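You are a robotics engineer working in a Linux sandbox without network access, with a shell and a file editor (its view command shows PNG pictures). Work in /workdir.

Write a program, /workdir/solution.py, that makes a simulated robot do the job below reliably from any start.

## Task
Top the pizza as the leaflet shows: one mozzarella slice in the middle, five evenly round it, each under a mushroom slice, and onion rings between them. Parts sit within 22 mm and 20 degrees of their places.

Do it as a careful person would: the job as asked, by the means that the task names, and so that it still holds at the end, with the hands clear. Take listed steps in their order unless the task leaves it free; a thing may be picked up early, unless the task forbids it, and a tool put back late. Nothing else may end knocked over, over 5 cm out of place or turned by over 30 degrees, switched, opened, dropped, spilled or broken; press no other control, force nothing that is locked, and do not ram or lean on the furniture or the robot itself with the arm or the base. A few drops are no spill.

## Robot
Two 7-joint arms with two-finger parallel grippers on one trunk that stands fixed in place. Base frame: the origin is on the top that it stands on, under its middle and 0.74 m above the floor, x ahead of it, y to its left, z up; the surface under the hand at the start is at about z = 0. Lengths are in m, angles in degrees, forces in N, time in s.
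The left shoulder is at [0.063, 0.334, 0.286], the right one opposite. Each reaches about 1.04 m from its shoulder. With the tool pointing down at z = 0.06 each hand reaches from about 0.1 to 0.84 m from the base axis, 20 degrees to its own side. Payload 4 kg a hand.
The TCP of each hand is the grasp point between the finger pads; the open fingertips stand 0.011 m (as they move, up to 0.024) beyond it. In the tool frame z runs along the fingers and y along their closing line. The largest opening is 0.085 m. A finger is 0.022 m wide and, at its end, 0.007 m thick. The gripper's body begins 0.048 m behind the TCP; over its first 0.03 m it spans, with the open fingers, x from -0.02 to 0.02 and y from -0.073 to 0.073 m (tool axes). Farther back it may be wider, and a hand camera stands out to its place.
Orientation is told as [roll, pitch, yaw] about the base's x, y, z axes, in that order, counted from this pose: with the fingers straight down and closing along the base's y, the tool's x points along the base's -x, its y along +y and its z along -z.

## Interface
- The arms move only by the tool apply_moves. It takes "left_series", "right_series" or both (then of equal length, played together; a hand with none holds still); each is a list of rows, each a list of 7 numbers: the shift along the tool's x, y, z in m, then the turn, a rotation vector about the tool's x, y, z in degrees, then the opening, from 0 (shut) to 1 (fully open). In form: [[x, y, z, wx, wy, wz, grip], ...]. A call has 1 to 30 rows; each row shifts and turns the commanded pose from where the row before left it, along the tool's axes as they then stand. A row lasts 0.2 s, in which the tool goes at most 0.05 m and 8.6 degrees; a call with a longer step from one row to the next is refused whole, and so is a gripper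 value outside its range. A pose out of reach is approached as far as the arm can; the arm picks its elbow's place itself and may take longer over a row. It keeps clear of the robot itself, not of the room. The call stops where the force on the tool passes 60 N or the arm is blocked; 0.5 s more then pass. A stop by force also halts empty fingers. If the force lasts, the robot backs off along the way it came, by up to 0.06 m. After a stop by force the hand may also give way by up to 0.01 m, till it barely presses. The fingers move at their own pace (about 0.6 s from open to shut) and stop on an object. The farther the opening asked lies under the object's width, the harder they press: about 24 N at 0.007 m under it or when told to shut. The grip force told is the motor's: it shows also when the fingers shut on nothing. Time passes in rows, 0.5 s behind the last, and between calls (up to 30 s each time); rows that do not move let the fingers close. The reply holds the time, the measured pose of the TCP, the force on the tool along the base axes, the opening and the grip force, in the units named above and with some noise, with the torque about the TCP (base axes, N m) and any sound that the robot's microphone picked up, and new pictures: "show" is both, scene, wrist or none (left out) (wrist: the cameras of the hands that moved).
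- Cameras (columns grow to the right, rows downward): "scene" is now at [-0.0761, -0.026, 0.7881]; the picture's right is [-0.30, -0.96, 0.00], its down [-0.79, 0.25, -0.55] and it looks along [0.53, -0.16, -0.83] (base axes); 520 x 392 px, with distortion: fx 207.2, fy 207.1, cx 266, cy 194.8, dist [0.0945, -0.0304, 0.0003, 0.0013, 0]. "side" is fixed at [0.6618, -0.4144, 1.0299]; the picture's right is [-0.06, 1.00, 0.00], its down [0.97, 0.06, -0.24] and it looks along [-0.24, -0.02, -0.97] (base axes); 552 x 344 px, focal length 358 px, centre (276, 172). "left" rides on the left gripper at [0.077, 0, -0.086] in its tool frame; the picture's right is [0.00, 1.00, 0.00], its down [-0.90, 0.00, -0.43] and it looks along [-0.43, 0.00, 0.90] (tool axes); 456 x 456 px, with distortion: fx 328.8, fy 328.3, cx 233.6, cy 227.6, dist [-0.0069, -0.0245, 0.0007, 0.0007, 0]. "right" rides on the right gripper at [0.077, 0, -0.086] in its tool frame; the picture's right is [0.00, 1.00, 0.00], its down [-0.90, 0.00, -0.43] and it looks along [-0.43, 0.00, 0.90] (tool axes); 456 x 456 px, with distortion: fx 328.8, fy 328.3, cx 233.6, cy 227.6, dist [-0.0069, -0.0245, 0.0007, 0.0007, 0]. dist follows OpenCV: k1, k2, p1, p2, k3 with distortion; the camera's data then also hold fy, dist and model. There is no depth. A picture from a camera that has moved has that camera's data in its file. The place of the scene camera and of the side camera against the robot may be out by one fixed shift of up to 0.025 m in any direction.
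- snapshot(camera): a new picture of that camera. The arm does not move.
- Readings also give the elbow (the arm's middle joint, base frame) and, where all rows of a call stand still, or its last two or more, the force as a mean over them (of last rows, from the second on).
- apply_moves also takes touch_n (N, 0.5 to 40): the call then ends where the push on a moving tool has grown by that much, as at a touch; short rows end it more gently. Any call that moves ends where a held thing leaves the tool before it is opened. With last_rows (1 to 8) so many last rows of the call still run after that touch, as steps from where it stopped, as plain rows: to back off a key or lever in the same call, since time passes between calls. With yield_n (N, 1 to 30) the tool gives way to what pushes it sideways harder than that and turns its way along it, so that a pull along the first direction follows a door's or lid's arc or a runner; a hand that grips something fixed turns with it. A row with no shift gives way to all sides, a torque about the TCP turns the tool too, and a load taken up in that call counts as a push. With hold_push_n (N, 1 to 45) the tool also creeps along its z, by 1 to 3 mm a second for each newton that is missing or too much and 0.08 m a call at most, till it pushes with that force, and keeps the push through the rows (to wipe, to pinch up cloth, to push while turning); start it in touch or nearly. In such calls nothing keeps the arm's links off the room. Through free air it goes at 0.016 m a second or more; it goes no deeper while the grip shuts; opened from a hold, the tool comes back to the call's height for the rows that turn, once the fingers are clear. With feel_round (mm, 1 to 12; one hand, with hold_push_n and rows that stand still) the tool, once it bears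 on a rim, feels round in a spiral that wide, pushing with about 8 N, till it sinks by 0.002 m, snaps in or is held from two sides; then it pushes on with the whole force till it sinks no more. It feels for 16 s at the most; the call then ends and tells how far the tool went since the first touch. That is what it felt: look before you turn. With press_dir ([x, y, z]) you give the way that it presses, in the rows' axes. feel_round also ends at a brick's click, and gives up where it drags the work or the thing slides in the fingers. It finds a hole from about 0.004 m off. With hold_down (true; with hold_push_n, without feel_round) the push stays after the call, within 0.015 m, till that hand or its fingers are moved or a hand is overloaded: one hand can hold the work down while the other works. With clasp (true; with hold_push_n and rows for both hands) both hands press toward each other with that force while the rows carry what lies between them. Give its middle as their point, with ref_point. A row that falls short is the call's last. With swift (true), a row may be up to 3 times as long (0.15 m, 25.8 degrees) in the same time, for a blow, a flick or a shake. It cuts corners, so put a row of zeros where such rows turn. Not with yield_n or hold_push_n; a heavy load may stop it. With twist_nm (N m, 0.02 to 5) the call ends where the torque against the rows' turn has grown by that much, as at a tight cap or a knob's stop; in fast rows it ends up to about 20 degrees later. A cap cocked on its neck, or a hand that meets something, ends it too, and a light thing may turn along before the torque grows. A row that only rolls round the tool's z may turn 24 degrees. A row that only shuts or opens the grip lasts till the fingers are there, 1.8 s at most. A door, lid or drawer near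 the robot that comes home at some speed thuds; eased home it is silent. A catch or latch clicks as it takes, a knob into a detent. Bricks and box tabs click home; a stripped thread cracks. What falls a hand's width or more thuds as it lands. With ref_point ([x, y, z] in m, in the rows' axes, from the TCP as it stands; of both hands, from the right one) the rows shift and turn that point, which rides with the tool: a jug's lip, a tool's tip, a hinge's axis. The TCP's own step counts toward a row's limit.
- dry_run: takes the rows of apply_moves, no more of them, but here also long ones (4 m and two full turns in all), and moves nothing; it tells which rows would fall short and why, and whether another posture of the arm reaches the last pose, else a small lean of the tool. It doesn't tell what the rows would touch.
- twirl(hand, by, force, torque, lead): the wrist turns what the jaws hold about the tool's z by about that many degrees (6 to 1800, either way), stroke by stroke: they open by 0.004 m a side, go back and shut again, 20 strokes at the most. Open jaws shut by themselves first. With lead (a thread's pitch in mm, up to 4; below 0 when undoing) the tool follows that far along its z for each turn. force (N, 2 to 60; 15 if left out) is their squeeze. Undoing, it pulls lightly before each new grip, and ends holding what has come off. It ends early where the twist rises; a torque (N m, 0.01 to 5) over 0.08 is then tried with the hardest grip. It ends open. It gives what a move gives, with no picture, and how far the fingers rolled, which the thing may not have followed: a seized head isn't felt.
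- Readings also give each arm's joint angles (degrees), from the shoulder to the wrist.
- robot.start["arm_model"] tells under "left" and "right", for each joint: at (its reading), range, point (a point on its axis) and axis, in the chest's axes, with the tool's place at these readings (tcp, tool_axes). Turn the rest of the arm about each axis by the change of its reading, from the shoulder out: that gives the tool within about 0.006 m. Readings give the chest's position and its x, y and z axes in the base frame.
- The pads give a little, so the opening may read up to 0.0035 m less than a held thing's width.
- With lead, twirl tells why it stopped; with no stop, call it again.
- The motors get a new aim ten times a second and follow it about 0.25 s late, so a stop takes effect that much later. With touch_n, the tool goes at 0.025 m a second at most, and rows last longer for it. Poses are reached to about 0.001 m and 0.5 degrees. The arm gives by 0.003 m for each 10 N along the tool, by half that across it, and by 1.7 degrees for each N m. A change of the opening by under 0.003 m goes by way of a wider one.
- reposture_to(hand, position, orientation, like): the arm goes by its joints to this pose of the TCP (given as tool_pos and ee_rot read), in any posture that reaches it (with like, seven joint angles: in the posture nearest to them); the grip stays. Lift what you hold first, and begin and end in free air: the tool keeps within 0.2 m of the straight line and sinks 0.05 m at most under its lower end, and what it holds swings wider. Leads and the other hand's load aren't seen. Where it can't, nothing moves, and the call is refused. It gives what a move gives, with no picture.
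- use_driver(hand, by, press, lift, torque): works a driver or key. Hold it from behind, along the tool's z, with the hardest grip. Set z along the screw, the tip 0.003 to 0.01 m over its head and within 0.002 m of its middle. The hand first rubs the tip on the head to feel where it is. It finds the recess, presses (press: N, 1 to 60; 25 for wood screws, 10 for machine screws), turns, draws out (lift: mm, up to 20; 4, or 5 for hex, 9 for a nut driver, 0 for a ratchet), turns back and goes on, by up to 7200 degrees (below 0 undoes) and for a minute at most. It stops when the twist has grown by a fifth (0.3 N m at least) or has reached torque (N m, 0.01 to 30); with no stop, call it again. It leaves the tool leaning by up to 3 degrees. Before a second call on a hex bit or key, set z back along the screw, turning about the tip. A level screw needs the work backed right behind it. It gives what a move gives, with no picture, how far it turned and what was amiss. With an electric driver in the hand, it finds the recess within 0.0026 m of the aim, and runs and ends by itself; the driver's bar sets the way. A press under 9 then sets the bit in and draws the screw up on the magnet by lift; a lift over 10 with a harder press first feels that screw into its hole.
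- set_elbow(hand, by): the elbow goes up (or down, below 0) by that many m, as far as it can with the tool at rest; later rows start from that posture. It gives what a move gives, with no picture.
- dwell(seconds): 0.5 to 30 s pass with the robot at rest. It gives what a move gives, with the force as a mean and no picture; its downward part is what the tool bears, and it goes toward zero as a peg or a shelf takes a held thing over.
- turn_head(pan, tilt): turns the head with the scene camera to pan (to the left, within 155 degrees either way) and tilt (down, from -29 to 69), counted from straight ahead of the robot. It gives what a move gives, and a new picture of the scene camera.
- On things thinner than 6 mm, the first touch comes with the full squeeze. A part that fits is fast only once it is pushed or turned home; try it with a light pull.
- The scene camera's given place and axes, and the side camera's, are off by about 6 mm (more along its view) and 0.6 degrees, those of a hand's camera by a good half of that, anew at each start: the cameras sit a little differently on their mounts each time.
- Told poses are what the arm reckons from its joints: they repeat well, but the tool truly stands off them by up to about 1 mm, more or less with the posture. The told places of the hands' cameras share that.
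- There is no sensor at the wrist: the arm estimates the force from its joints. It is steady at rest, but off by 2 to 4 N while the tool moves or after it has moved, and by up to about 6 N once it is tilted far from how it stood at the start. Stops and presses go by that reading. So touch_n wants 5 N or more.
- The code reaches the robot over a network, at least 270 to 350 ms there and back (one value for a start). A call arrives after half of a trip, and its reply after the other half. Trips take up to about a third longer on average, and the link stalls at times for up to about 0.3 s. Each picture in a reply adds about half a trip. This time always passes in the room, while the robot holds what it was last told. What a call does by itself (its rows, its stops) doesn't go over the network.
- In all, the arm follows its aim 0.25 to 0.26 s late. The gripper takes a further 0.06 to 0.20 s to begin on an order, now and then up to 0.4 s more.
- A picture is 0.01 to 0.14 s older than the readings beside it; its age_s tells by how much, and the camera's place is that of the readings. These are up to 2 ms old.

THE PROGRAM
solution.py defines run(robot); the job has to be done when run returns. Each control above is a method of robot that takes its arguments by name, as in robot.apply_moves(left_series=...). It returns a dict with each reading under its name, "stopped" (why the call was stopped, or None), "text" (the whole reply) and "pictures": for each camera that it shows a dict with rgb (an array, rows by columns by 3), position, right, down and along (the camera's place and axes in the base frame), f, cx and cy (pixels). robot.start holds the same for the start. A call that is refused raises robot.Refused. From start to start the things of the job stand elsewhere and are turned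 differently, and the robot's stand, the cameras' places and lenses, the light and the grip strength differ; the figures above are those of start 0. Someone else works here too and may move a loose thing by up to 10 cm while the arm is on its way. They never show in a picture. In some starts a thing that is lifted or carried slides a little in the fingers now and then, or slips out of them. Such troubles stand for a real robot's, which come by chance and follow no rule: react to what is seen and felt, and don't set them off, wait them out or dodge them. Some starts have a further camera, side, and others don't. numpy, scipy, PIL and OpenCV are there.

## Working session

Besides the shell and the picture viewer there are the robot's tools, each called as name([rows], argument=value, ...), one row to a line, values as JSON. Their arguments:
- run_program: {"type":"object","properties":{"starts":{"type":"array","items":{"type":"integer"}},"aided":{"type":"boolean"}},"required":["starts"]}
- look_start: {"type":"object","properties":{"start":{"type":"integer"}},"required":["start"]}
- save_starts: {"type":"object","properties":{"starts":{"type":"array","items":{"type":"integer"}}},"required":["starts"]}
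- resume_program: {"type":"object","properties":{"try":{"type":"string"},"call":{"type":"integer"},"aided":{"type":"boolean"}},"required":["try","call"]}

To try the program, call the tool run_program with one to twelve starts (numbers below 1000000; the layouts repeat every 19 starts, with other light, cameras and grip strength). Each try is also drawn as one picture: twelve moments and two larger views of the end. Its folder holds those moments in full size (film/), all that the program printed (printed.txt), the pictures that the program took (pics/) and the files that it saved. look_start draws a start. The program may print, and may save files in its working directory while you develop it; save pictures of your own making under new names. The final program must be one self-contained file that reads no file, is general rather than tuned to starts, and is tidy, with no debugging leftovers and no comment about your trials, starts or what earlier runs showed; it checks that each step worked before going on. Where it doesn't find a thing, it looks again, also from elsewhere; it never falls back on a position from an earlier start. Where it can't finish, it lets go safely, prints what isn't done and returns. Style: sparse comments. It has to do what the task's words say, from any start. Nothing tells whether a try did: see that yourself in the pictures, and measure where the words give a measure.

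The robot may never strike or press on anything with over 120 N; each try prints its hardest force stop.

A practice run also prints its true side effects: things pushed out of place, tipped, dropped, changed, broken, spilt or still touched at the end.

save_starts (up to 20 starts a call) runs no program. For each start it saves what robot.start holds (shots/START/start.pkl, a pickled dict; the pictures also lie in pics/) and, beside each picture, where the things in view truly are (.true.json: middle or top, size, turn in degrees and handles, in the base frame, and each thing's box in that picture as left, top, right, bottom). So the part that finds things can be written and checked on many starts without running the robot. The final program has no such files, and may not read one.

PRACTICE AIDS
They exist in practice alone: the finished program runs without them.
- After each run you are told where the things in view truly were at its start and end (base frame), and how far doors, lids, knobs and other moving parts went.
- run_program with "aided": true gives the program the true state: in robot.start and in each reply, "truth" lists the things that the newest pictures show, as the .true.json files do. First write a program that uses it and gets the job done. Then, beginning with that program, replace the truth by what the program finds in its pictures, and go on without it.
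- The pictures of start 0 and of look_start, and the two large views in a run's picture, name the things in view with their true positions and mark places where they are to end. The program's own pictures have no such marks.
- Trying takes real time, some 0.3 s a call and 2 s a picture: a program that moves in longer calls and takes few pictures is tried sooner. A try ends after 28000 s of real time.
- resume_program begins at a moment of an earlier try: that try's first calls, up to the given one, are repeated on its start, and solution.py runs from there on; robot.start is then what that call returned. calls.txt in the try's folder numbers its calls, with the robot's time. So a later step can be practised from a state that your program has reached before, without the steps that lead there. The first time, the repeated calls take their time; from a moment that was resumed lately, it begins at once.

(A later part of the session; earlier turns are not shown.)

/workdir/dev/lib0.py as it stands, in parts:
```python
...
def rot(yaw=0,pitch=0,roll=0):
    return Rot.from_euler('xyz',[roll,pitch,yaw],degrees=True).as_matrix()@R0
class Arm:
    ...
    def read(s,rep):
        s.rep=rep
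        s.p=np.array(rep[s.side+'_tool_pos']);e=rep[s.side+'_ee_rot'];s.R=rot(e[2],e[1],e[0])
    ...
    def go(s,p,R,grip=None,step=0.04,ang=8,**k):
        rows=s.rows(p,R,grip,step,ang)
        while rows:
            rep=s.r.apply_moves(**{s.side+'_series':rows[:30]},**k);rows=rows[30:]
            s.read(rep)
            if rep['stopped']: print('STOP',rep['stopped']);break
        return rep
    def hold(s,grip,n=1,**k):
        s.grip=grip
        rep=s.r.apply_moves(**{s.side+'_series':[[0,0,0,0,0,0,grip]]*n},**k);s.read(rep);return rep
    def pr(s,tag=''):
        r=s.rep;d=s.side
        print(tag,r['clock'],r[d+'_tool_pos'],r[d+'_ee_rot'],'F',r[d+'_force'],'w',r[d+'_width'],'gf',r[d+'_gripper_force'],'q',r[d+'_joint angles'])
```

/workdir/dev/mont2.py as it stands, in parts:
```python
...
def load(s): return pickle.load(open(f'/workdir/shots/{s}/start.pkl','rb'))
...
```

run_program(starts=[6])

```text
start 6: the program ran to its end; ended at 144 s after 80 calls; force stops 0; side effects: topping mushroom5 broken; picture: runs/004_start6/film.png
truly, at the start (base frame, m): pizza base middle [0.354, 0.031, 0.008], turned -93.0 degrees; mozzarella slice middle [0.258, 0.354, 0.017], turned 108.0 degrees; mozzarella slice middle [0.256, 0.266, 0.017], turned 175.0 degrees; mozzarella slice middle [0.348, 0.352, 0.017], turned -118.0 degrees; mozzarella slice middle [0.346, 0.264, 0.017], turned -51.0 degrees; mozzarella slice middle [0.438, 0.349, 0.017], turned 16.0 degrees; mozzarella slice middle [0.435, 0.261, 0.017], turned 83.0 degrees; mushroom slice middle [0.265, -0.19, 0.017], turned 109.0 degrees; mushroom slice middle [0.263, -0.258, 0.017], turned 176.0 degrees; mushroom slice middle [0.261, -0.326, 0.017], turned -117.0 degrees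; mushroom slice middle [0.336, -0.193, 0.017], turned -50.0 degrees; mushroom slice middle [0.335, -0.261, 0.017], turned 17.0 degrees; onion ring middle [0.409, -0.194, 0.017], turned 109.0 degrees; onion ring middle [0.407, -0.262, 0.017], turned 176.0 degrees; onion ring middle [0.405, -0.33, 0.017], turned -117.0 degrees; onion ring middle [0.481, -0.196, 0.017], turned -50.0 degrees
truly, at the end (base frame, m): pizza base middle [0.354, 0.031, 0.008], turned -93.0 degrees; mozzarella slice middle [0.258, 0.354, 0.017], turned 108.0 degrees; mozzarella slice middle [0.256, 0.266, 0.017], turned 175.0 degrees; mozzarella slice middle [0.348, 0.352, 0.017], turned -118.0 degrees; mozzarella slice middle [0.429, 0.03, 0.015], turned -50.0 degrees; mozzarella slice middle [0.438, 0.349, 0.017], turned 16.0 degrees; mozzarella slice middle [0.435, 0.261, 0.017], turned 83.0 degrees; mushroom slice middle [0.265, -0.19, 0.017], turned 109.0 degrees; mushroom slice middle [0.263, -0.258, 0.017], turned 176.0 degrees; mushroom slice middle [0.261, -0.326, 0.017], turned -117.0 degrees; mushroom slice middle [0.336, -0.193, 0.017], turned -50.0 degrees; mushroom slice middle [0.429, 0.031, 0.024], turned 90.0 degrees; onion ring middle [0.409, -0.194, 0.017], turned 109.0 degrees; onion ring middle [0.257, 0.031, 0.015], turned 177.0 degrees; onion ring middle [0.405, -0.33, 0.017], turned -117.0 degrees; onion ring middle [0.481, -0.196, 0.017], turned -50.0 degrees
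2.3, -2.4, -1.6] w 0.0605 gf 0.0 q [-10.4, 34.9, -32.9, 135.4, 53.0, 23.1, 38.9]
mush 0.049 82.2 0.0491 0.0 [-1.2, -1.6, -0.8]
mush 0.048 83.7 0.0483 0.1 [-0.6, -2.1, -1.5]
mush 0.047 85.2 0.0473 0.1 [-0.5, -2.5, -1.8]
mush 0.046 86.7 0.0464 0.0 [-0.5, -2.1, -1.5]
mush 0.045 88.2 0.0451 0.1 [-0.3, -1.3, -0.7]
mush 0.044 89.7 0.0447 0.8 [-1.3, -2.3, -0.3]
mush 0.043 91.8 0.0433 0.1 [-0.7, -1.7, -0.8]
mush 0.042 93.3 0.0424 0.4 [-0.9, -0.7, -0.5]
mush 0.041 95.2 0.0416 1.4 [-0.5, -1.7, 0.1]
mush 0.04 97.7 0.0399 1.0 [-0.7, -0.8, 1.5]
mush 0.039 98.7 0.0399 0.8 [-0.4, -1.2, 2.2]
mush 0.038 99.9 0.0389 4.4 [-0.5, -2.0, 1.6]
grip 101.1 [0.3353, -0.2604, 0.0367] [-0.2, -0.2, -72.9] F [-0.6, -1.6, 1.5] w 0.0389 gf 4.5 q [-10.5, 34.8, -33.2, 135.3, 52.6, 23.5, 39.1]
lift 102.7 [0.3352, -0.2611, 0.0708] [-0.2, -0.2, -72.9] F [-0.7, -1.3, 0.8] w 0.0389 gf 4.1 q [-17.9, 30.6, -42.5, 133.6, 43.4, 30.4, 47.5]
over 106.2 [0.4284, 0.0315, 0.0827] [0.1, -0.1, -0.1] F [0.2, 0.0, -1.0] w 0.0389 gf 5.0 q [14.2, 56.3, -57.3, 88.3, 51.1, 64.3, 96.7]
set 108.1 [0.4291, 0.0306, 0.0455] [0.1, -0.1, 0.3] F [-1.4, 0.0, 2.6] w 0.0389 gf 5.0 q [15.1, 59.1, -54.7, 89.9, 53.8, 60.2, 95.2]
left 111.5 [0.4295, 0.0308, 0.107] [-0.1, 0.1, -0.3] F [-1.3, -0.7, -1.0] w 0.0605 gf 0.1 q [13.9, 54.2, -58.1, 86.8, 48.5, 66.8, 98.5]
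down 118.2 [0.4072, -0.2613, 0.0365] [0.1, 0.1, -0.2] F [-1.1, -1.4, 0.0] w 0.0552 gf 0.0 q [-27.0, 50.0, -57.2, 122.3, 63.3, 46.0, 107.7]
oni 0.044 119.8 0.0443 0.1 [-1.8, -0.6, -0.5]
oni 0.043 121.3 0.0433 0.1 [-1.1, -0.6, -0.2]
oni 0.042 122.9 0.042 0.1 [-1.5, -0.7, -0.1]
oni 0.041 124.4 0.0416 0.1 [-1.8, -0.8, -0.6]
oni 0.04 125.9 0.0403 0.2 [-1.7, -0.5, -0.6]
oni 0.039 127.4 0.0393 0.0 [-2.3, 0.7, -1.3]
oni 0.038 128.9 0.0393 3.1 [-1.2, 0.6, -1.3]
oni 0.037 130.1 0.0393 9.2 [-0.8, 0.8, -1.0]
grip 131.3 [0.4071, -0.2612, 0.0363] [0.1, 0.1, -0.2] F [-0.8, 1.0, -0.7] w 0.0393 gf 9.6 q [-27.0, 50.1, -57.2, 122.3, 63.3, 45.9, 107.6]
lift 132.8 [0.407, -0.2621, 0.073] [0.1, 0.0, -0.2] F [-1.7, -1.5, -2.4] w 0.0393 gf 9.5 q [-30.3, 46.4, -62.4, 120.9, 56.7, 50.0, 112.9]
over 136.6 [0.2575, 0.0305, 0.0696] [-0.4, -0.1, 0.0] F [0.2, -1.0, -1.6] w 0.0393 gf 9.5 q [25.7, 48.5, -56.5, 110.1, 52.3, 52.4, 70.6]
set 138.6 [0.2572, 0.0308, 0.0372] [0.1, 0.0, 0.1] F [-0.8, -2.2, 1.9] w 0.0393 gf 9.7 q [27.5, 51.2, -52.8, 111.7, 56.8, 47.8, 67.4]
left 141.3 [0.2582, 0.0309, 0.0977] [0.2, -0.1, 0.0] F [-1.5, 0.7, -1.0] w 0.0527 gf 0.1 q [23.3, 46.1, -60.1, 109.1, 49.5, 55.3, 73.0]
```

```bash
cd /workdir; head -32 runs/004_start6/printed.txt | cut -c1-130; python3 -c "
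import pickle,cv2,numpy as np
P=pickle.load(open('runs/004_start6/pics.pkl','rb'))
ks=['moz_hover','moz_down','moz_lift','moz_set','mush_hover','mush_down','mush_lift','mush_left','oni_down','oni_lift','oni_set','all']
ims=[P[k]['rgb'][::-1,::-1,::-1] for k in ks]
cv2.imwrite('dev/m.jpg',np.vstack([np.hstack(ims[i:i+4]) for i in (0,4,8)]),[1,92])
"
```

```text
STOP stopped in row 28 (right hand): the force on the tool changed by as much as was asked; the commanded pose now lies on the row
touch 0.085 10.0 [0.4001, -0.4305, 0.0107] [0.0, 0.0, 0.0] F [-2.4, -0.8, 1.7] w 0.0853 gf 0.5 q [-54.6, 55.7, -58.1, 122.9, 71.4,
STOP stopped in row 20 (right hand): the force on the tool changed by as much as was asked; the commanded pose now lies on the row
touch 0.065 18.4 [0.4004, -0.4298, 0.0175] [0.0, 0.0, 0.0] F [-1.8, -0.4, 1.0] w 0.0651 gf 0.1 q [-54.8, 54.8, -58.7, 122.7, 69.9,
STOP stopped in row 18 (right hand): the force on the tool changed by as much as was asked; the commanded pose now lies on the row
touch 0.054 26.4 [0.4007, -0.4292, 0.02] [0.0, 0.0, 0.0] F [-0.7, -1.2, 0.6] w 0.0544 gf 0.1 q [-54.9, 54.3, -58.7, 122.7, 69.2, 4
STOP stopped in row 16 (right hand): the force on the tool changed by as much as was asked; the commanded pose now lies on the row
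touch 0.040 34.2 [0.3998, -0.4297, 0.0224] [0.0, 0.0, -0.1] F [1.7, -1.9, -0.7] w 0.0403 gf 0.1 q [-55.0, 53.9, -58.8, 122.7, 68.7
STOP stopped in row 14 (right hand): the force on the tool changed by as much as was asked; the commanded pose now lies on the row
touch 0.020 41.6 [0.4001, -0.4299, 0.0239] [0.0, -0.1, -0.1] F [-1.2, -1.7, -0.4] w 0.0199 gf 0.0 q [-55.0, 53.6, -58.8, 122.6, 68
down 50.7 [0.3458, 0.2639, 0.0346] [0.0, 0.1, -0.3] F [0.2, 1.0, -0.1] w 0.0725 gf 0.0 q [-2.6, 32.7, -20.3, 134.1, 36.2, 18.4, 13
moz 0.058 52.1 0.0584 0.1 [0.2, 0.9, 0.0]
moz 0.057 53.6 0.0571 0.0 [0.3, 1.0, 0.0]
moz 0.056 55.1 0.0565 0.0 [0.2, 1.3, 0.0]
moz 0.055 56.6 0.0552 0.1 [0.3, 1.3, 0.1]
moz 0.054 58.1 0.0544 0.0 [0.5, 1.4, 0.1]
moz 0.053 59.6 0.0685 0.0 [0.5, 1.5, 0.4]
moz 0.052 61.1 0.0527 33.5 [0.3, 1.1, 0.4]
grip 62.1 [0.3456, 0.2638, 0.0347] [-0.1, 0.2, -0.2] F [0.3, 1.3, 0.4] w 0.0536 gf 4.1 q [-2.7, 32.7, -20.4, 134.1, 36.1, 18.4, 13
lift 63.6 [0.3464, 0.2641, 0.0695] [-0.1, 0.1, -0.2] F [1.2, 1.3, -1.0] w 0.0536 gf 3.6 q [-9.5, 27.8, -28.8, 132.2, 30.3, 26.3, 1
over 66.6 [0.4292, 0.0309, 0.069] [0.2, -0.2, 0.3] F [-0.2, 0.9, -0.1] w 0.0536 gf 3.8 q [21.6, 42.7, -27.5, 98.3, 26.4, 45.5, 117
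set 68.5 [0.429, 0.0308, 0.0347] [0.1, -0.2, -0.1] F [0.9, 1.1, 0.2] w 0.0536 gf 3.7 q [22.7, 46.1, -25.7, 99.6, 28.9, 40.9, 116.4
left 71.3 [0.4294, 0.0312, 0.0939] [-0.1, -0.1, 0.2] F [0.9, 1.0, -0.6] w 0.0703 gf 0.1 q [20.0, 40.5, -29.7, 97.2, 25.3, 48.9, 11
down 80.8 [0.3349, -0.2607, 0.0358] [-0.2, -0.2, -72.9] F [-2.3, -2.4, -1.6] w 0.0605 gf 0.0 q [-10.4, 34.9, -32.9, 135.4, 53.0, 2
mush 0.049 82.2 0.0491 0.0 [-1.2, -1.6, -0.8]
mush 0.048 83.7 0.0483 0.1 [-0.6, -2.1, -1.5]
mush 0.047 85.2 0.0473 0.1 [-0.5, -2.5, -1.8]
mush 0.046 86.7 0.0464 0.0 [-0.5, -2.1, -1.5]
mush 0.045 88.2 0.0451 0.1 [-0.3, -1.3, -0.7]
mush 0.044 89.7 0.0447 0.8 [-1.3, -2.3, -0.3]
mush 0.043 91.8 0.0433 0.1 [-0.7, -1.7, -0.8]
mush 0.042 93.3 0.0424 0.4 [-0.9, -0.7, -0.5]
```

View /workdir/dev/m.jpg

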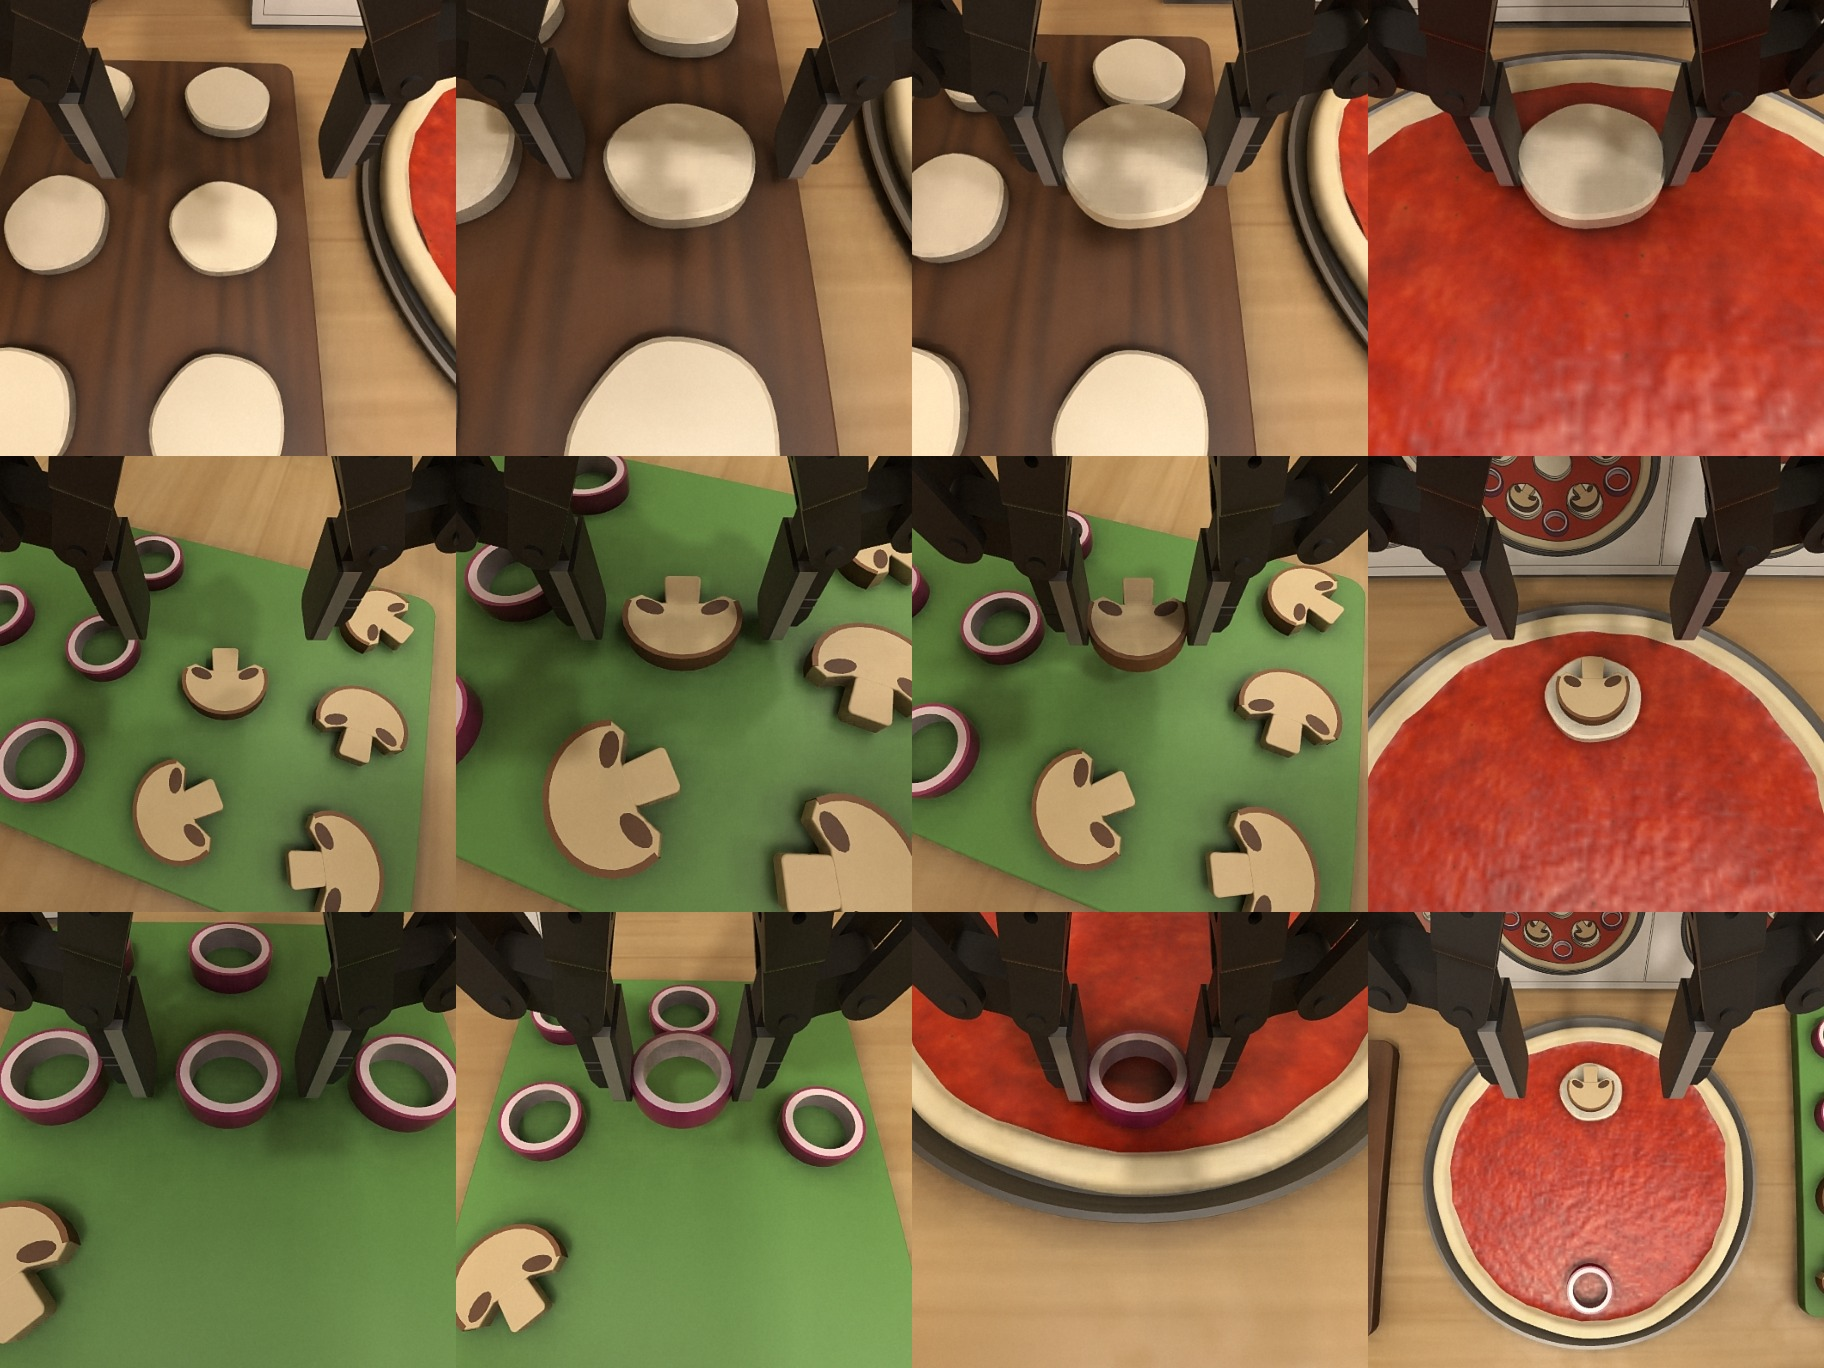

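```bash
cd /workdir; cat dev/lib0.py - > solution.py <<'E'
def run(robot):
    L=Arm(robot,'left');R=Arm(robot,'right')
    pics={}
    def keep(name,A,rep):
        p=rep['pictures'][A.side];p['tp']=A.p.copy();p['tR']=A.R.copy();p['w']=rep[A.side+'_width'];pics[name]=p
    def seq(A,name,ws,dz=0):
        t=A.rep['clock']
        rep=robot.apply_moves(**{A.side+'_series':[[0,0,dz*(-1)**i,0,0,0,w/85] for i,w in enumerate(ws)]});A.read(rep);A.grip=ws[-1]/85
        print(name,np.round(ws,1).tolist()[-3:],'dt %.1f'%(rep['clock']-t),rep[A.side+'_width'],rep[A.side+'_gripper_force'],rep['stopped'])
    def test(A,name,x,y,yaw,wopen,z,seqs):
        A.go([x,y,0.07],rot(yaw),wopen/85)
        A.go([x,y,z],rot(yaw),step=0.015)
        keep(name+'_0',A,A.hold(A.grip,2,show='wrist'))
        for s in seqs: seq(A,name,*s)
        rep=robot.dwell(seconds=1.0);print('   dwell',rep[A.side+'_width'],rep[A.side+'_gripper_force'])
        rep=A.go([x,y,z+0.01],rot(yaw),step=0.005);print('   lift',rep[A.side+'_width'],rep[A.side+'_gripper_force'],rep['stopped'])
        A.go([x,y,z],rot(yaw),step=0.005)
        A.hold(wopen/85,1)
        keep(name+'_1',A,A.hold(A.grip,2,show='wrist'))
        A.go([x,y,0.07],rot(yaw))
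    z=0.012+0.002+0.0218
    test(R,'a',0.265,-0.19,109-90,58,z,[([43.5],)])
    test(R,'b',0.263,-0.258,176-90-180,58,z,[(list(np.arange(57,43,-1.0)-0.5),)])
    test(R,'c',0.261,-0.326,-117+90,58,z,[([53.1,49.9,46.7,43.5],)])
    test(R,'d',0.336,-0.193,-50+90,58,z,[(list(np.arange(57.5,43.4,-0.5)),0.0002)])
    test(R,'e',0.335,-0.261,17-90,58,z,[([47,47],),([43.5],)])
    test(R,'o1',0.409,-0.194,0,52,z+0.001,[([0],)])
    test(R,'o2',0.407,-0.262,0,52,z+0.001,[([34],)])
    test(L,'m1',0.346,0.264,0,70,z-0.0015,[([0],)])
    test(L,'m2',0.348,0.352,0,70,z-0.0015,[([50],)])
    pickle.dump(pics,open('pics.pkl','wb'))
E
```

```text
(no output)
```

run_program(starts=[6])

```text
start 6: the program ran to its end; ended at 148 s after 91 calls; force stops 0; side effects: none; picture: runs/005_start6/film.png
truly, at the start (base frame, m): pizza base middle [0.354, 0.031, 0.008], turned -93.0 degrees; mozzarella slice middle [0.258, 0.354, 0.017], turned 108.0 degrees; mozzarella slice middle [0.256, 0.266, 0.017], turned 175.0 degrees; mozzarella slice middle [0.348, 0.352, 0.017], turned -118.0 degrees; mozzarella slice middle [0.346, 0.264, 0.017], turned -51.0 degrees; mozzarella slice middle [0.438, 0.349, 0.017], turned 16.0 degrees; mozzarella slice middle [0.435, 0.261, 0.017], turned 83.0 degrees; mushroom slice middle [0.265, -0.19, 0.017], turned 109.0 degrees; mushroom slice middle [0.263, -0.258, 0.017], turned 176.0 degrees; mushroom slice middle [0.261, -0.326, 0.017], turned -117.0 degrees; mushroom slice middle [0.336, -0.193, 0.017], turned -50.0 degrees; mushroom slice middle [0.335, -0.261, 0.017], turned 17.0 degrees; onion ring middle [0.409, -0.194, 0.017], turned 109.0 degrees; onion ring middle [0.407, -0.262, 0.017], turned 176.0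 degrees; onion ring middle [0.405, -0.33, 0.017], turned -117.0 degrees; onion ring middle [0.481, -0.196, 0.017], turned -50.0 degrees
truly, at the end (base frame, m): pizza base middle [0.354, 0.031, 0.008], turned -93.0 degrees; mozzarella slice middle [0.258, 0.354, 0.017], turned 108.0 degrees; mozzarella slice middle [0.256, 0.266, 0.017], turned 175.0 degrees; mozzarella slice middle [0.348, 0.352, 0.017], turned -118.0 degrees; mozzarella slice middle [0.347, 0.264, 0.017], turned -50.0 degrees; mozzarella slice middle [0.438, 0.349, 0.017], turned 16.0 degrees; mozzarella slice middle [0.435, 0.261, 0.017], turned 83.0 degrees; mushroom slice middle [0.264, -0.19, 0.017], turned 109.0 degrees; mushroom slice middle [0.263, -0.258, 0.017], turned 176.0 degrees; mushroom slice middle [0.261, -0.326, 0.017], turned -117.0 degrees; mushroom slice middle [0.337, -0.192, 0.017], turned -50.0 degrees; mushroom slice middle [0.335, -0.261, 0.017], turned 16.0 degrees; onion ring middle [0.409, -0.194, 0.017], turned 108.0 degrees; onion ring middle [0.407, -0.262, 0.017], turned 176.0 degrees; onion ring middle [0.405, -0.33, 0.017], turned -117.0 degrees; onion ring middle [0.481, -0.196, 0.017], turned -50.0 degrees
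a [43.5] dt 1.5 0.0441 1.0 None
   dwell 0.0441 1.8
   lift 0.0441 1.7 None
b [45.5, 44.5, 43.5] dt 4.7 0.0437 0.0 None
   dwell 0.0437 0.0
   lift 0.0437 0.0 None
c [49.9, 46.7, 43.5] dt 1.9 0.0437 0.1 None
   dwell 0.0437 0.1
   lift 0.0437 0.0 None
d [44.5, 44.0, 43.5] dt 9.2 0.0441 0.9 None
   dwell 0.0441 1.2
   lift 0.0441 1.2 None
e [47, 47] dt 1.8 0.0473 0.0 None
e [43.5] dt 1.5 0.0443 1.1 None
   dwell 0.0443 0.9
   lift 0.0443 1.0 None
o1 [0] dt 1.5 0.0384 35.8 None
   dwell 0.0384 35.8
   lift 0.0384 36.1 None
o2 [34] dt 1.6 0.0393 20.5 None
   dwell 0.0393 21.0
   lift 0.0393 20.5 None
m1 [0] dt 1.9 0.0527 35.7 None
   dwell 0.0527 35.8
   lift 0.0527 35.3 None
m2 [50] dt 1.5 0.0527 9.3 None
   dwell 0.0527 9.4
   lift 0.0527 9.6 None
```

```bash
cd /workdir; cat > dev/geo.py <<'E'
import numpy as np,cv2
def proj(p,X):
    d=X-p['position'];x=d@p['right'];y=d@p['down'];z=d@p['along'];x=x/z;y=y/z
    k1,k2,p1,p2,k3=p.get('dist',np.zeros(5));r2=x*x+y*y;g=1+k1*r2+k2*r2*r2
    return p['f']*(x*g+2*p1*x*y+p2*(r2+2*x*x))+p['cx'],p.get('fy',p['f'])*(y*g+p1*(r2+2*y*y)+2*p2*x*y)+p['cy']
def top(p,c,z,half,res,yaw=0):
    t=np.arange(-half,half+res/2,res);U,V=np.meshgrid(t,t);a=np.radians(yaw)
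    # image right = +x', image up = +y'
    X=np.stack([c[0]+U*np.cos(a)+V*np.sin(a),c[1]+U*np.sin(a)-V*np.cos(a),U*0+z],-1)
    a,b=proj(p,X);return cv2.remap(p['rgb'],a.astype('f'),b.astype('f'),cv2.INTER_CUBIC)
E
cat > dev/t1.py <<'E'
import pickle,sys;sys.path.insert(0,'dev')
from geo import *
P=pickle.load(open('runs/005_start6/pics.pkl','rb'))
T={'a':(0.265,-0.19,109),'b':(0.263,-0.258,176),'c':(0.261,-0.326,-117),'d':(0.336,-0.193,-50),'e':(0.335,-0.261,17)}
rows=[[],[]]
for k,(x,y,a) in T.items():
    o=[]
    for i in (0,1):
        im=top(P[f'{k}_{i}'],(x,y),0.021,0.03,0.0002,a);rows[i].append(im)
        f=im.astype('f');m=(f[...,0]-f[...,1])>5
        n,l,st,_=cv2.connectedComponentsWithStats(m.astype('u1'));j=l[150,150];o.append((st[j,2]*0.2,st[j,3]*0.2))
    print(k,np.round(o,1).tolist())
cv2.imwrite('dev/m.jpg',np.clip(1.3*np.vstack([np.hstack(r) for r in rows]),0,255)[:,:,::-1])
E
python3 dev/t1.py
```

```text
a [[45.6, 43.0], [45.6, 43.2]]
b [[45.4, 42.2], [45.4, 42.6]]
c [[56.4, 60.2], [54.6, 60.2]]
d [[45.6, 43.6], [45.6, 43.6]]
e [[45.4, 43.0], [45.2, 42.8]][ WARN:0@0.168] global loadsave.cpp:1063 imwrite_ Unsupported depth image for selected encoder is fallbacked to CV_8U.
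```

View /workdir/dev/m.jpg

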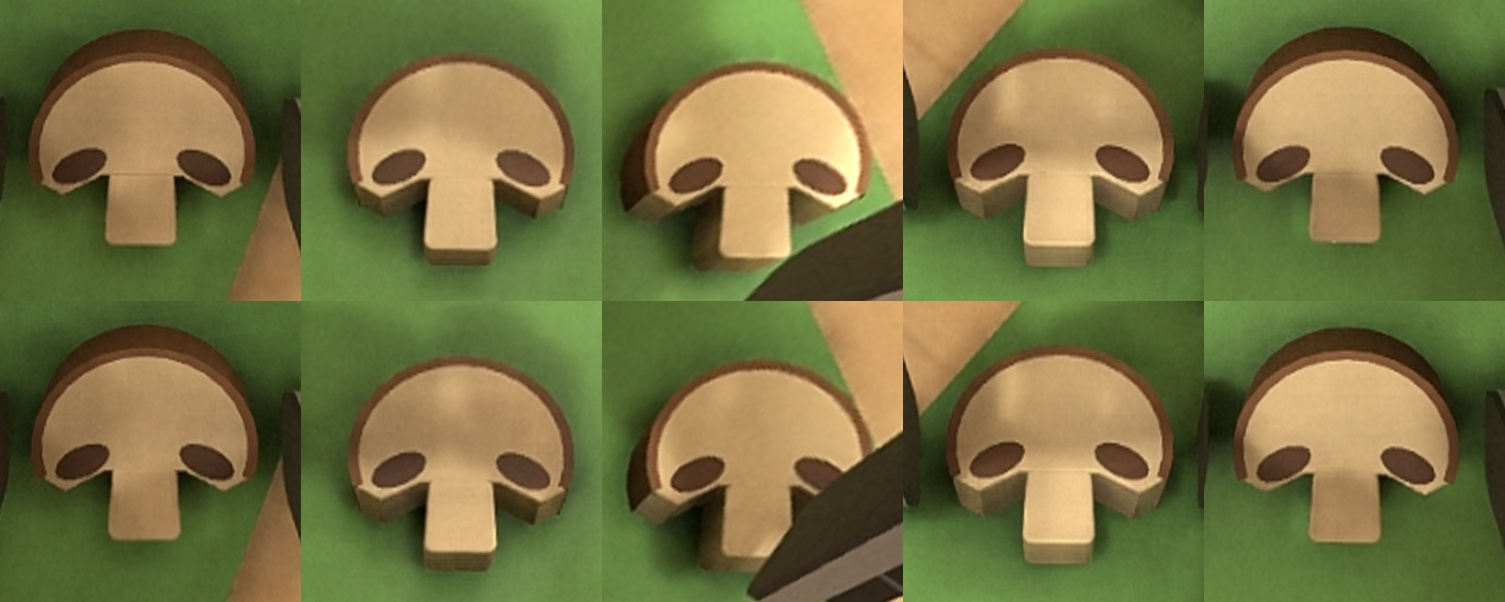

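```bash
cd /workdir; cat dev/lib0.py - > solution.py <<'E'
def run(robot):
    L=Arm(robot,'left');R=Arm(robot,'right')
    pics={}
    def keep(name,A,rep):
        p=rep['pictures'][A.side];p['tp']=A.p.copy();p['tR']=A.R.copy();p['w']=rep[A.side+'_width'];pics[name]=p
    def test(A,name,x,y,yaw,wopen,z,w,n=6):
        A.go([x,y,0.07],rot(yaw),wopen/85)
        A.go([x,y,z],rot(yaw),step=0.015);A.pr()
        keep(name+'_0',A,A.hold(A.grip,2,show='wrist'))
        for i in range(n):
            t=A.rep['clock']
            rep=A.hold(w/85,1);s='%s %.1f dt %.1f w %.4f f %.1f'%(name,w,rep['clock']-t,rep[A.side+'_width'],rep[A.side+'_gripper_force'])
            rep=robot.dwell(seconds=1.0);print(s,'  dwell',rep[A.side+'_width'],rep[A.side+'_gripper_force'])
            A.hold(wopen/85,1)
        keep(name+'_1',A,A.hold(A.grip,2,show='wrist'))
        A.go([x,y,0.07],rot(yaw))
    z=0.012+0.002+0.0218
    R.go([0.5,-0.55,0.15],rot())
    test(R,'a',0.569,-0.559,157-90,56,z,43.2)
    test(R,'b',0.618,-0.606,-136+90,56,z,42.6)
    test(R,'c',0.667,-0.653,-69+90,56,z,42.0)
    test(R,'d',0.618,-0.508,-2+90,56,z,41.0,3)
    test(R,'e',0.668,-0.554,65-90,56,z,39,2)
    pickle.dump(pics,open('pics.pkl','wb'))
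E
```

```text
(no output)
```

run_program(starts=[0])

```text
start 0: the program ran to its end; ended at 152 s after 95 calls; force stops 0; side effects: none; picture: runs/006_start0/film.png
truly, at the start (base frame, m): pizza base middle [0.487, -0.336, 0.008], turned -43.0 degrees; mozzarella slice middle [0.207, -0.161, 0.017], turned 154.0 degrees; mozzarella slice middle [0.268, -0.224, 0.017], turned -139.0 degrees; mozzarella slice middle [0.271, -0.098, 0.017], turned -72.0 degrees; mozzarella slice middle [0.333, -0.161, 0.017], turned -5.0 degrees; mozzarella slice middle [0.336, -0.035, 0.017], turned 62.0 degrees; mozzarella slice middle [0.397, -0.098, 0.017], turned 129.0 degrees; mushroom slice middle [0.569, -0.559, 0.017], turned 157.0 degrees; mushroom slice middle [0.618, -0.606, 0.017], turned -136.0 degrees; mushroom slice middle [0.667, -0.653, 0.017], turned -69.0 degrees; mushroom slice middle [0.618, -0.508, 0.017], turned -2.0 degrees; mushroom slice middle [0.668, -0.554, 0.017], turned 65.0 degrees; onion ring middle [0.668, -0.455, 0.017], turned 157.0 degrees; onion ring middle [0.717, -0.501, 0.017], turned -136.0 degrees; onion ring middle [0.767, -0.548, 0.017], turned -69.0 degrees; onion ring middle [0.717, -0.402, 0.017], turned -2.0 degrees
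truly, at the end (base frame, m): pizza base middle [0.487, -0.336, 0.008], turned -43.0 degrees; mozzarella slice middle [0.207, -0.161, 0.017], turned 154.0 degrees; mozzarella slice middle [0.268, -0.224, 0.017], turned -139.0 degrees; mozzarella slice middle [0.271, -0.098, 0.017], turned -72.0 degrees; mozzarella slice middle [0.333, -0.161, 0.017], turned -5.0 degrees; mozzarella slice middle [0.336, -0.035, 0.017], turned 62.0 degrees; mozzarella slice middle [0.397, -0.098, 0.017], turned 129.0 degrees; mushroom slice middle [0.569, -0.559, 0.017], turned 157.0 degrees; mushroom slice middle [0.618, -0.606, 0.017], turned -136.0 degrees; mushroom slice middle [0.668, -0.653, 0.017], turned -69.0 degrees; mushroom slice middle [0.619, -0.508, 0.017], turned -2.0 degrees; mushroom slice middle [0.668, -0.554, 0.017], turned 65.0 degrees; onion ring middle [0.668, -0.455, 0.017], turned 157.0 degrees; onion ring middle [0.717, -0.501, 0.017], turned -136.0 degrees; onion ring middle [0.767, -0.548, 0.017], turned -69.0 degrees; onion ring middle [0.717, -0.402, 0.017], turned -2.0 degrees
 6.2 [0.5683, -0.5593, 0.0364] [-0.1, 0.0, 66.9] F [0.3, 0.3, 0.6] w 0.056 gf 0.0 q [-18.0, 50.3, 11.4, 82.0, -11.8, 48.8, -79.9]
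a 43.2 dt 1.7 w 0.0441 f 2.0   dwell 0.0441 1.6
a 43.2 dt 1.3 w 0.0435 f 2.0   dwell 0.0435 1.6
a 43.2 dt 1.3 w 0.0420 f 17.6   dwell 0.0435 0.0
a 43.2 dt 1.3 w 0.0435 f 0.1   dwell 0.0435 0.0
a 43.2 dt 1.3 w 0.0435 f 0.1   dwell 0.0435 0.0
a 43.2 dt 1.3 w 0.0435 f 0.1   dwell 0.0435 0.0
 42.4 [0.6185, -0.6058, 0.0359] [0.0, 0.1, -45.8] F [-0.8, -0.2, 0.8] w 0.0564 gf 0.1 q [-7.0, 63.5, 45.5, 65.1, -43.7, 67.7, -174.4]
b 42.6 dt 1.4 w 0.0435 f 1.7   dwell 0.0435 2.3
b 42.6 dt 1.3 w 0.0435 f 2.2   dwell 0.0435 1.8
b 42.6 dt 1.3 w 0.0435 f 2.2   dwell 0.0435 2.6
b 42.6 dt 1.5 w 0.0435 f 2.6   dwell 0.0435 2.6
b 42.6 dt 1.3 w 0.0435 f 1.9   dwell 0.0435 2.0
b 42.6 dt 1.2 w 0.0435 f 2.6   dwell 0.0435 2.5
 78.2 [0.6672, -0.6525, 0.0358] [0.0, -0.1, 20.7] F [0.4, 0.6, 0.3] w 0.0564 gf 0.2 q [-18.3, 69.4, 33.2, 42.0, -32.2, 74.7, -118.7]
c 42.0 dt 1.5 w 0.0431 f 3.8   dwell 0.0431 3.7
c 42.0 dt 1.3 w 0.0431 f 2.9   dwell 0.0431 2.7
c 42.0 dt 1.3 w 0.0435 f 2.0   dwell 0.0435 2.4
c 42.0 dt 1.2 w 0.0435 f 2.6   dwell 0.0428 2.5
c 42.0 dt 1.3 w 0.0412 f 20.2   dwell 0.0431 1.0
c 42.0 dt 1.3 w 0.0428 f 1.2   dwell 0.0428 2.3
 114.5 [0.6183, -0.5082, 0.0363] [0.1, -0.1, 87.8] F [0.8, 0.1, 0.9] w 0.0568 gf 0.0 q [-7.3, 54.2, 20.6, 74.8, -20.6, 54.7, -60.2]
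d 41.0 dt 1.4 w 0.0428 f 4.1   dwell 0.0428 4.6
d 41.0 dt 1.5 w 0.0428 f 4.3   dwell 0.0428 4.8
d 41.0 dt 2.1 w 0.0428 f 4.8   dwell 0.0428 5.1
 138.3 [0.6675, -0.5537, 0.0359] [-0.3, 0.0, -24.7] F [0.0, 0.1, 0.2] w 0.0564 gf 0.0 q [-3.3, 65.8, 44.1, 57.4, -42.0, 70.5, -163.1]
e 39.0 dt 2.0 w 0.0420 f 8.5   dwell 0.042 7.9
e 39.0 dt 1.5 w 0.0420 f 7.7   dwell 0.042 7.8
```

```bash
cd /workdir; cat > dev/t1.py <<'E'
import pickle,sys,glob;sys.path.insert(0,'dev')
from geo import *
P=pickle.load(open(glob.glob(f'runs/{sys.argv[1]}_*')[0]+'/pics.pkl','rb'))
for k in sorted(P):
    p=P[k];c=p['tp'];yaw=np.degrees(np.arctan2(-p['tR'][1,0],-p['tR'][0,0]))
    im=top(p,c,0.021,0.027,0.0001,yaw-90)
    f=im.astype('f');m=(f[...,0]-f[...,1])>3;m&=f.max(2)>45
    m=cv2.morphologyEx(m.astype('u1'),cv2.MORPH_OPEN,np.ones((5,5)))
    n,l,st,_=cv2.connectedComponentsWithStats(m);j=l[270,270];print(k,np.round(st[j,2]*0.1,1),end='; ')
E
python3 dev/t1.py 006; echo; python3 dev/t1.py 005
cat dev/lib0.py - > solution.py <<'E'
def run(robot):
    L=Arm(robot,'left');R=Arm(robot,'right')
    pics={}
    def keep(name,A,rep):
        p=rep['pictures'][A.side];p['tp']=A.p.copy();p['tR']=A.R.copy();p['w']=rep[A.side+'_width'];pics[name]=p
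    def test(A,name,t,wopen,z,w,n=6):
        x,y=t['centre'][:2];yaw=(t['yaw']+180)%180-90
        A.go([x,y,0.07],rot(yaw),wopen/85)
        A.go([x,y,z],rot(yaw),step=0.015);print(name,w,np.round(A.p-[x,y,z],3))
        keep(name+'_0',A,A.hold(A.grip,2,show='wrist'))
        s=''
        for i in range(n):
            rep=A.hold(w/85,1);s+=' %.1f/%.1f'%(1000*rep[A.side+'_width'],rep[A.side+'_gripper_force'])
            A.hold(wopen/85,1)
        print(s)
        keep(name+'_1',A,A.hold(A.grip,2,show='wrist'))
        A.go([x,y,0.07],rot(yaw))
    z=0.012+0.002+0.0218
    rep=R.hold(0,2);print('shut',rep['right_gripper_force'])
    ms=[t for t in robot.start['truth'] if t['name'].startswith('mush')]
    R.go([0.5,-0.55,0.15],rot(),1)
    for t,w,n in zip(ms,[41.5,40.5,39,36,0],[20,20,10,1,1]): test(R,'w%.1f'%w,t,56,z,w,n)
    pickle.dump(pics,open('pics.pkl','wb'))
E
```

```text
a_0 43.1; a_1 42.0; b_0 43.2; b_1 43.2; c_0 43.2; c_1 42.1; d_0 43.1; d_1 43.0; e_0 42.9; e_1 42.9; 
a_0 45.3; a_1 45.3; b_0 45.7; b_1 44.8; c_0 54.1; c_1 54.1; d_0 45.3; d_1 45.4; e_0 45.4; e_1 45.4; m1_0 54.1; m1_1 54.1; m2_0 54.1; m2_1 54.1; o1_0 54.1; o1_1 54.1; o2_0 54.1; o2_1 54.1; 
```

run_program(starts=[0,5], aided=true)

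```text
start 0: the program ran to its end; ended at 188 s after 131 calls; force stops 0; side effects: topping mushroom5 broken; picture: runs/007_start0/film.png
truly, at the start (base frame, m): pizza base middle [0.487, -0.336, 0.008], turned -43.0 degrees; mozzarella slice middle [0.207, -0.161, 0.017], turned 154.0 degrees; mozzarella slice middle [0.268, -0.224, 0.017], turned -139.0 degrees; mozzarella slice middle [0.271, -0.098, 0.017], turned -72.0 degrees; mozzarella slice middle [0.333, -0.161, 0.017], turned -5.0 degrees; mozzarella slice middle [0.336, -0.035, 0.017], turned 62.0 degrees; mozzarella slice middle [0.397, -0.098, 0.017], turned 129.0 degrees; mushroom slice middle [0.569, -0.559, 0.017], turned 157.0 degrees; mushroom slice middle [0.618, -0.606, 0.017], turned -136.0 degrees; mushroom slice middle [0.667, -0.653, 0.017], turned -69.0 degrees; mushroom slice middle [0.618, -0.508, 0.017], turned -2.0 degrees; mushroom slice middle [0.668, -0.554, 0.017], turned 65.0 degrees; onion ring middle [0.668, -0.455, 0.017], turned 157.0 degrees; onion ring middle [0.717, -0.501, 0.017], turned -136.0 degrees; onion ring middle [0.767, -0.548, 0.017], turned -69.0 degrees; onion ring middle [0.717, -0.402, 0.017], turned -2.0 degrees
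truly, at the end (base frame, m): pizza base middle [0.487, -0.336, 0.008], turned -43.0 degrees; mozzarella slice middle [0.207, -0.161, 0.017], turned 154.0 degrees; mozzarella slice middle [0.268, -0.224, 0.017], turned -139.0 degrees; mozzarella slice middle [0.271, -0.098, 0.017], turned -72.0 degrees; mozzarella slice middle [0.333, -0.161, 0.017], turned -5.0 degrees; mozzarella slice middle [0.336, -0.035, 0.017], turned 62.0 degrees; mozzarella slice middle [0.397, -0.098, 0.017], turned 129.0 degrees; mushroom slice middle [0.569, -0.559, 0.017], turned 157.0 degrees; mushroom slice middle [0.618, -0.605, 0.017], turned -136.0 degrees; mushroom slice middle [0.668, -0.653, 0.017], turned -69.0 degrees; mushroom slice middle [0.618, -0.506, 0.017], turned -2.0 degrees; mushroom slice middle [0.668, -0.554, 0.017], turned 65.0 degrees; onion ring middle [0.668, -0.455, 0.017], turned 157.0 degrees; onion ring middle [0.717, -0.501, 0.017], turned -136.0 degrees; onion ring middle [0.767, -0.548, 0.017], turned -69.0 degrees; onion ring middle [0.717, -0.402, 0.017], turned -2.0 degrees
shut 18.8
w41.5 41.5 [ 0.  0. -0.]
 43.1/3.5 42.8/4.7 42.8/3.5 42.8/2.4 42.8/2.6 42.8/2.7 42.4/0.4 42.0/0.7 42.4/0.1 42.0/0.6 42.4/1.3 42.0/1.5 42.4/1.0 42.0/1.4 42.4/0.9 42.0/1.1 42.4/0.9 42.0/1.8 42.4/1.3 42.0/1.4
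w40.5 40.5 [-0.     0.001 -0.   ]
 42.4/5.7 42.8/5.1 42.8/4.5 42.8/4.1 42.8/4.6 42.8/4.8 42.8/4.8 42.4/5.8 42.8/5.4 42.8/4.9 42.8/4.8 42.8/4.4 42.8/4.9 42.8/4.7 42.8/4.8 42.4/5.4 42.8/4.9 42.8/4.9 42.8/4.7 42.8/4.8
w39.0 39 [ 0.001  0.001 -0.001]
 42.0/7.8 42.0/8.4 42.0/8.7 42.0/8.6 42.0/8.4 42.0/7.0 42.0/8.1 42.0/8.9 42.0/7.4 42.0/8.5
w36.0 36 [-0.001  0.    -0.001]
 41.2/13.1
w0.0 0 [ 0.001  0.    -0.   ]
 36.9/20.1

start 5: the program ran to its end; ended at 186 s after 131 calls; force stops 0; side effects: topping mushroom1 broken; topping mushroom2 broken; topping mushroom5 broken; picture: runs/007_start5/film.png
truly, at the start (base frame, m): pizza base middle [0.443, -0.231, 0.008], turned -46.0 degrees; mozzarella slice middle [0.147, -0.066, 0.017], turned 157.0 degrees; mozzarella slice middle [0.212, -0.125, 0.017], turned -136.0 degrees; mozzarella slice middle [0.208, 0.001, 0.017], turned -69.0 degrees; mozzarella slice middle [0.272, -0.059, 0.017], turned -2.0 degrees; mozzarella slice middle [0.269, 0.067, 0.017], turned 65.0 degrees; mozzarella slice middle [0.333, 0.007, 0.017], turned 132.0 degrees; mushroom slice middle [0.526, -0.438, 0.017], turned 155.0 degrees; mushroom slice middle [0.574, -0.486, 0.017], turned -138.0 degrees; mushroom slice middle [0.622, -0.535, 0.017], turned -71.0 degrees; mushroom slice middle [0.577, -0.388, 0.017], turned -4.0 degrees; mushroom slice middle [0.626, -0.436, 0.017], turned 63.0 degrees; onion ring middle [0.628, -0.337, 0.017], turned 155.0 degrees; onion ring middle [0.676, -0.385, 0.017], turned -138.0 degrees; onion ring middle [0.724, -0.433, 0.017], turned -71.0 degrees; onion ring middle [0.679, -0.286, 0.017], turned -4.0 degrees
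truly, at the end (base frame, m): pizza base middle [0.379, -0.25, 0.008], turned -45.0 degrees; mozzarella slice middle [0.147, -0.066, 0.017], turned 157.0 degrees; mozzarella slice middle [0.212, -0.125, 0.017], turned -136.0 degrees; mozzarella slice middle [0.208, 0.001, 0.017], turned -69.0 degrees; mozzarella slice middle [0.272, -0.059, 0.017], turned -2.0 degrees; mozzarella slice middle [0.269, 0.067, 0.017], turned 65.0 degrees; mozzarella slice middle [0.333, 0.007, 0.017], turned 132.0 degrees; mushroom slice middle [0.526, -0.438, 0.017], turned 155.0 degrees; mushroom slice middle [0.574, -0.487, 0.017], turned -138.0 degrees; mushroom slice middle [0.624, -0.535, 0.017], turned -71.0 degrees; mushroom slice middle [0.577, -0.388, 0.017], turned -4.0 degrees; mushroom slice middle [0.625, -0.436, 0.017], turned 63.0 degrees; onion ring middle [0.628, -0.337, 0.017], turned 155.0 degrees; onion ring middle [0.676, -0.385, 0.017], turned -138.0 degrees; onion ring middle [0.724, -0.433, 0.017], turned -71.0 degrees; onion ring middle [0.679, -0.286, 0.017], turned -4.0 degrees
shut 27.7
w41.5 41.5 [-0.    -0.001 -0.   ]
 42.9/4.4 42.9/4.2 43.2/3.3 40.3/29.0 41.3/0.9 41.6/0.1 41.6/0.5 41.6/0.0 41.6/0.1 41.6/0.0 41.6/0.1 41.6/0.1 41.6/0.1 41.6/0.0 41.6/0.1 41.6/0.1 41.6/0.2 41.6/0.1 41.6/0.0 41.6/0.1
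w40.5 40.5 [-0.    -0.001 -0.001]
 42.2/5.3 42.2/5.8 41.6/12.8 41.6/8.1 41.3/0.9 40.9/1.8 41.3/1.3 41.6/1.4 40.9/1.8 41.3/0.9 41.6/1.6 40.9/0.9 41.3/1.5 40.9/2.1 41.3/1.3 41.3/1.0 40.9/0.7 41.3/1.5 41.6/1.3 40.9/1.5
w39.0 39 [-0.    -0.001 -0.   ]
 41.6/10.1 41.9/10.0 41.6/10.1 41.6/9.8 41.9/9.9 41.6/9.8 41.9/9.7 41.6/9.1 41.6/9.4 41.6/9.2
w36.0 36 [-0.    -0.    -0.001]
 39.6/16.3
w0.0 0 [ 0.    -0.001 -0.   ]
 29.7/30.8
```

```bash
cd /workdir; python3 dev/t1.py 007_start0 2>/dev/null; sed -i "s#f'runs/{sys.argv\[1\]}_\*'#f'runs/{sys.argv[1]}*'#" dev/t1.py; python3 dev/t1.py 007_start0; echo; python3 dev/t1.py 007_start5
cat dev/lib0.py - > solution.py <<'E'
def run(robot):
    L=Arm(robot,'left');R=Arm(robot,'right')
    def call(rows):
        rep=robot.apply_moves(right_series=rows);R.read(rep);return rep
    def g(w,dz=0): return [0,0,dz,0,0,0,w/85]
    styles={
     'only40':[[g(40)]],
     'moving41.5':[[g(41.5,0.0005),g(41.5,-0.0005)]*3],
     'two41.5':[[g(46.5)],[g(41.5)]],
     'only38.5':[[g(38.5)]],
     'ramp41.5':[[g(w,0.0004*(-1)**i) for i,w in enumerate([52,48,46,45,44,43,42,41.5])]],
    }
    def test(A,name,t,wopen,z,n=25):
        x,y=t['centre'][:2];yaw=(t['yaw']+180)%180-90
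        A.go([x,y,0.07],rot(yaw),wopen/85)
        A.go([x,y,z],rot(yaw),step=0.015)
        s=[]
        for i in range(n):
            t0=A.rep['clock']
            for rows in styles[name]: rep=call(rows)
            s.append((round(1000*rep[A.side+'_width'],1),rep[A.side+'_gripper_force'],round(rep['clock']-t0,1)))
            A.hold(wopen/85,1)
            if i and s[-1][1]<0.4*s[0][1]: break
        f=np.array(s)[:,1]
        print(name,len(s),'f med %.1f'%np.median(f),'first',s[0],'last',s[-3:],'max',max(s,key=lambda a:a[1]))
        A.go([x,y,0.07],rot(yaw))
    z=0.012+0.002+0.0218
    rep=R.hold(0,2);print('shut',rep['right_gripper_force'])
    ms=[t for t in robot.start['truth'] if t['name'].startswith('mush')]
    R.go([0.5,-0.55,0.15],rot(),1)
    for t,k in zip(ms,styles): test(R,k,t,56,z)
E
```

```text
w0.0_0 42.9; w0.0_1 38.8; w36.0_0 43.0; w36.0_1 43.1; w39.0_0 43.0; w39.0_1 43.1; w40.5_0 43.2; w40.5_1 43.3; w41.5_0 42.9; w41.5_1 41.2; 
w0.0_0 46.3; w0.0_1 34.2; w36.0_0 45.6; w36.0_1 44.6; w39.0_0 46.3; w39.0_1 45.7; w40.5_0 46.5; w40.5_1 43.5; w41.5_0 45.6; w41.5_1 43.2; 
```

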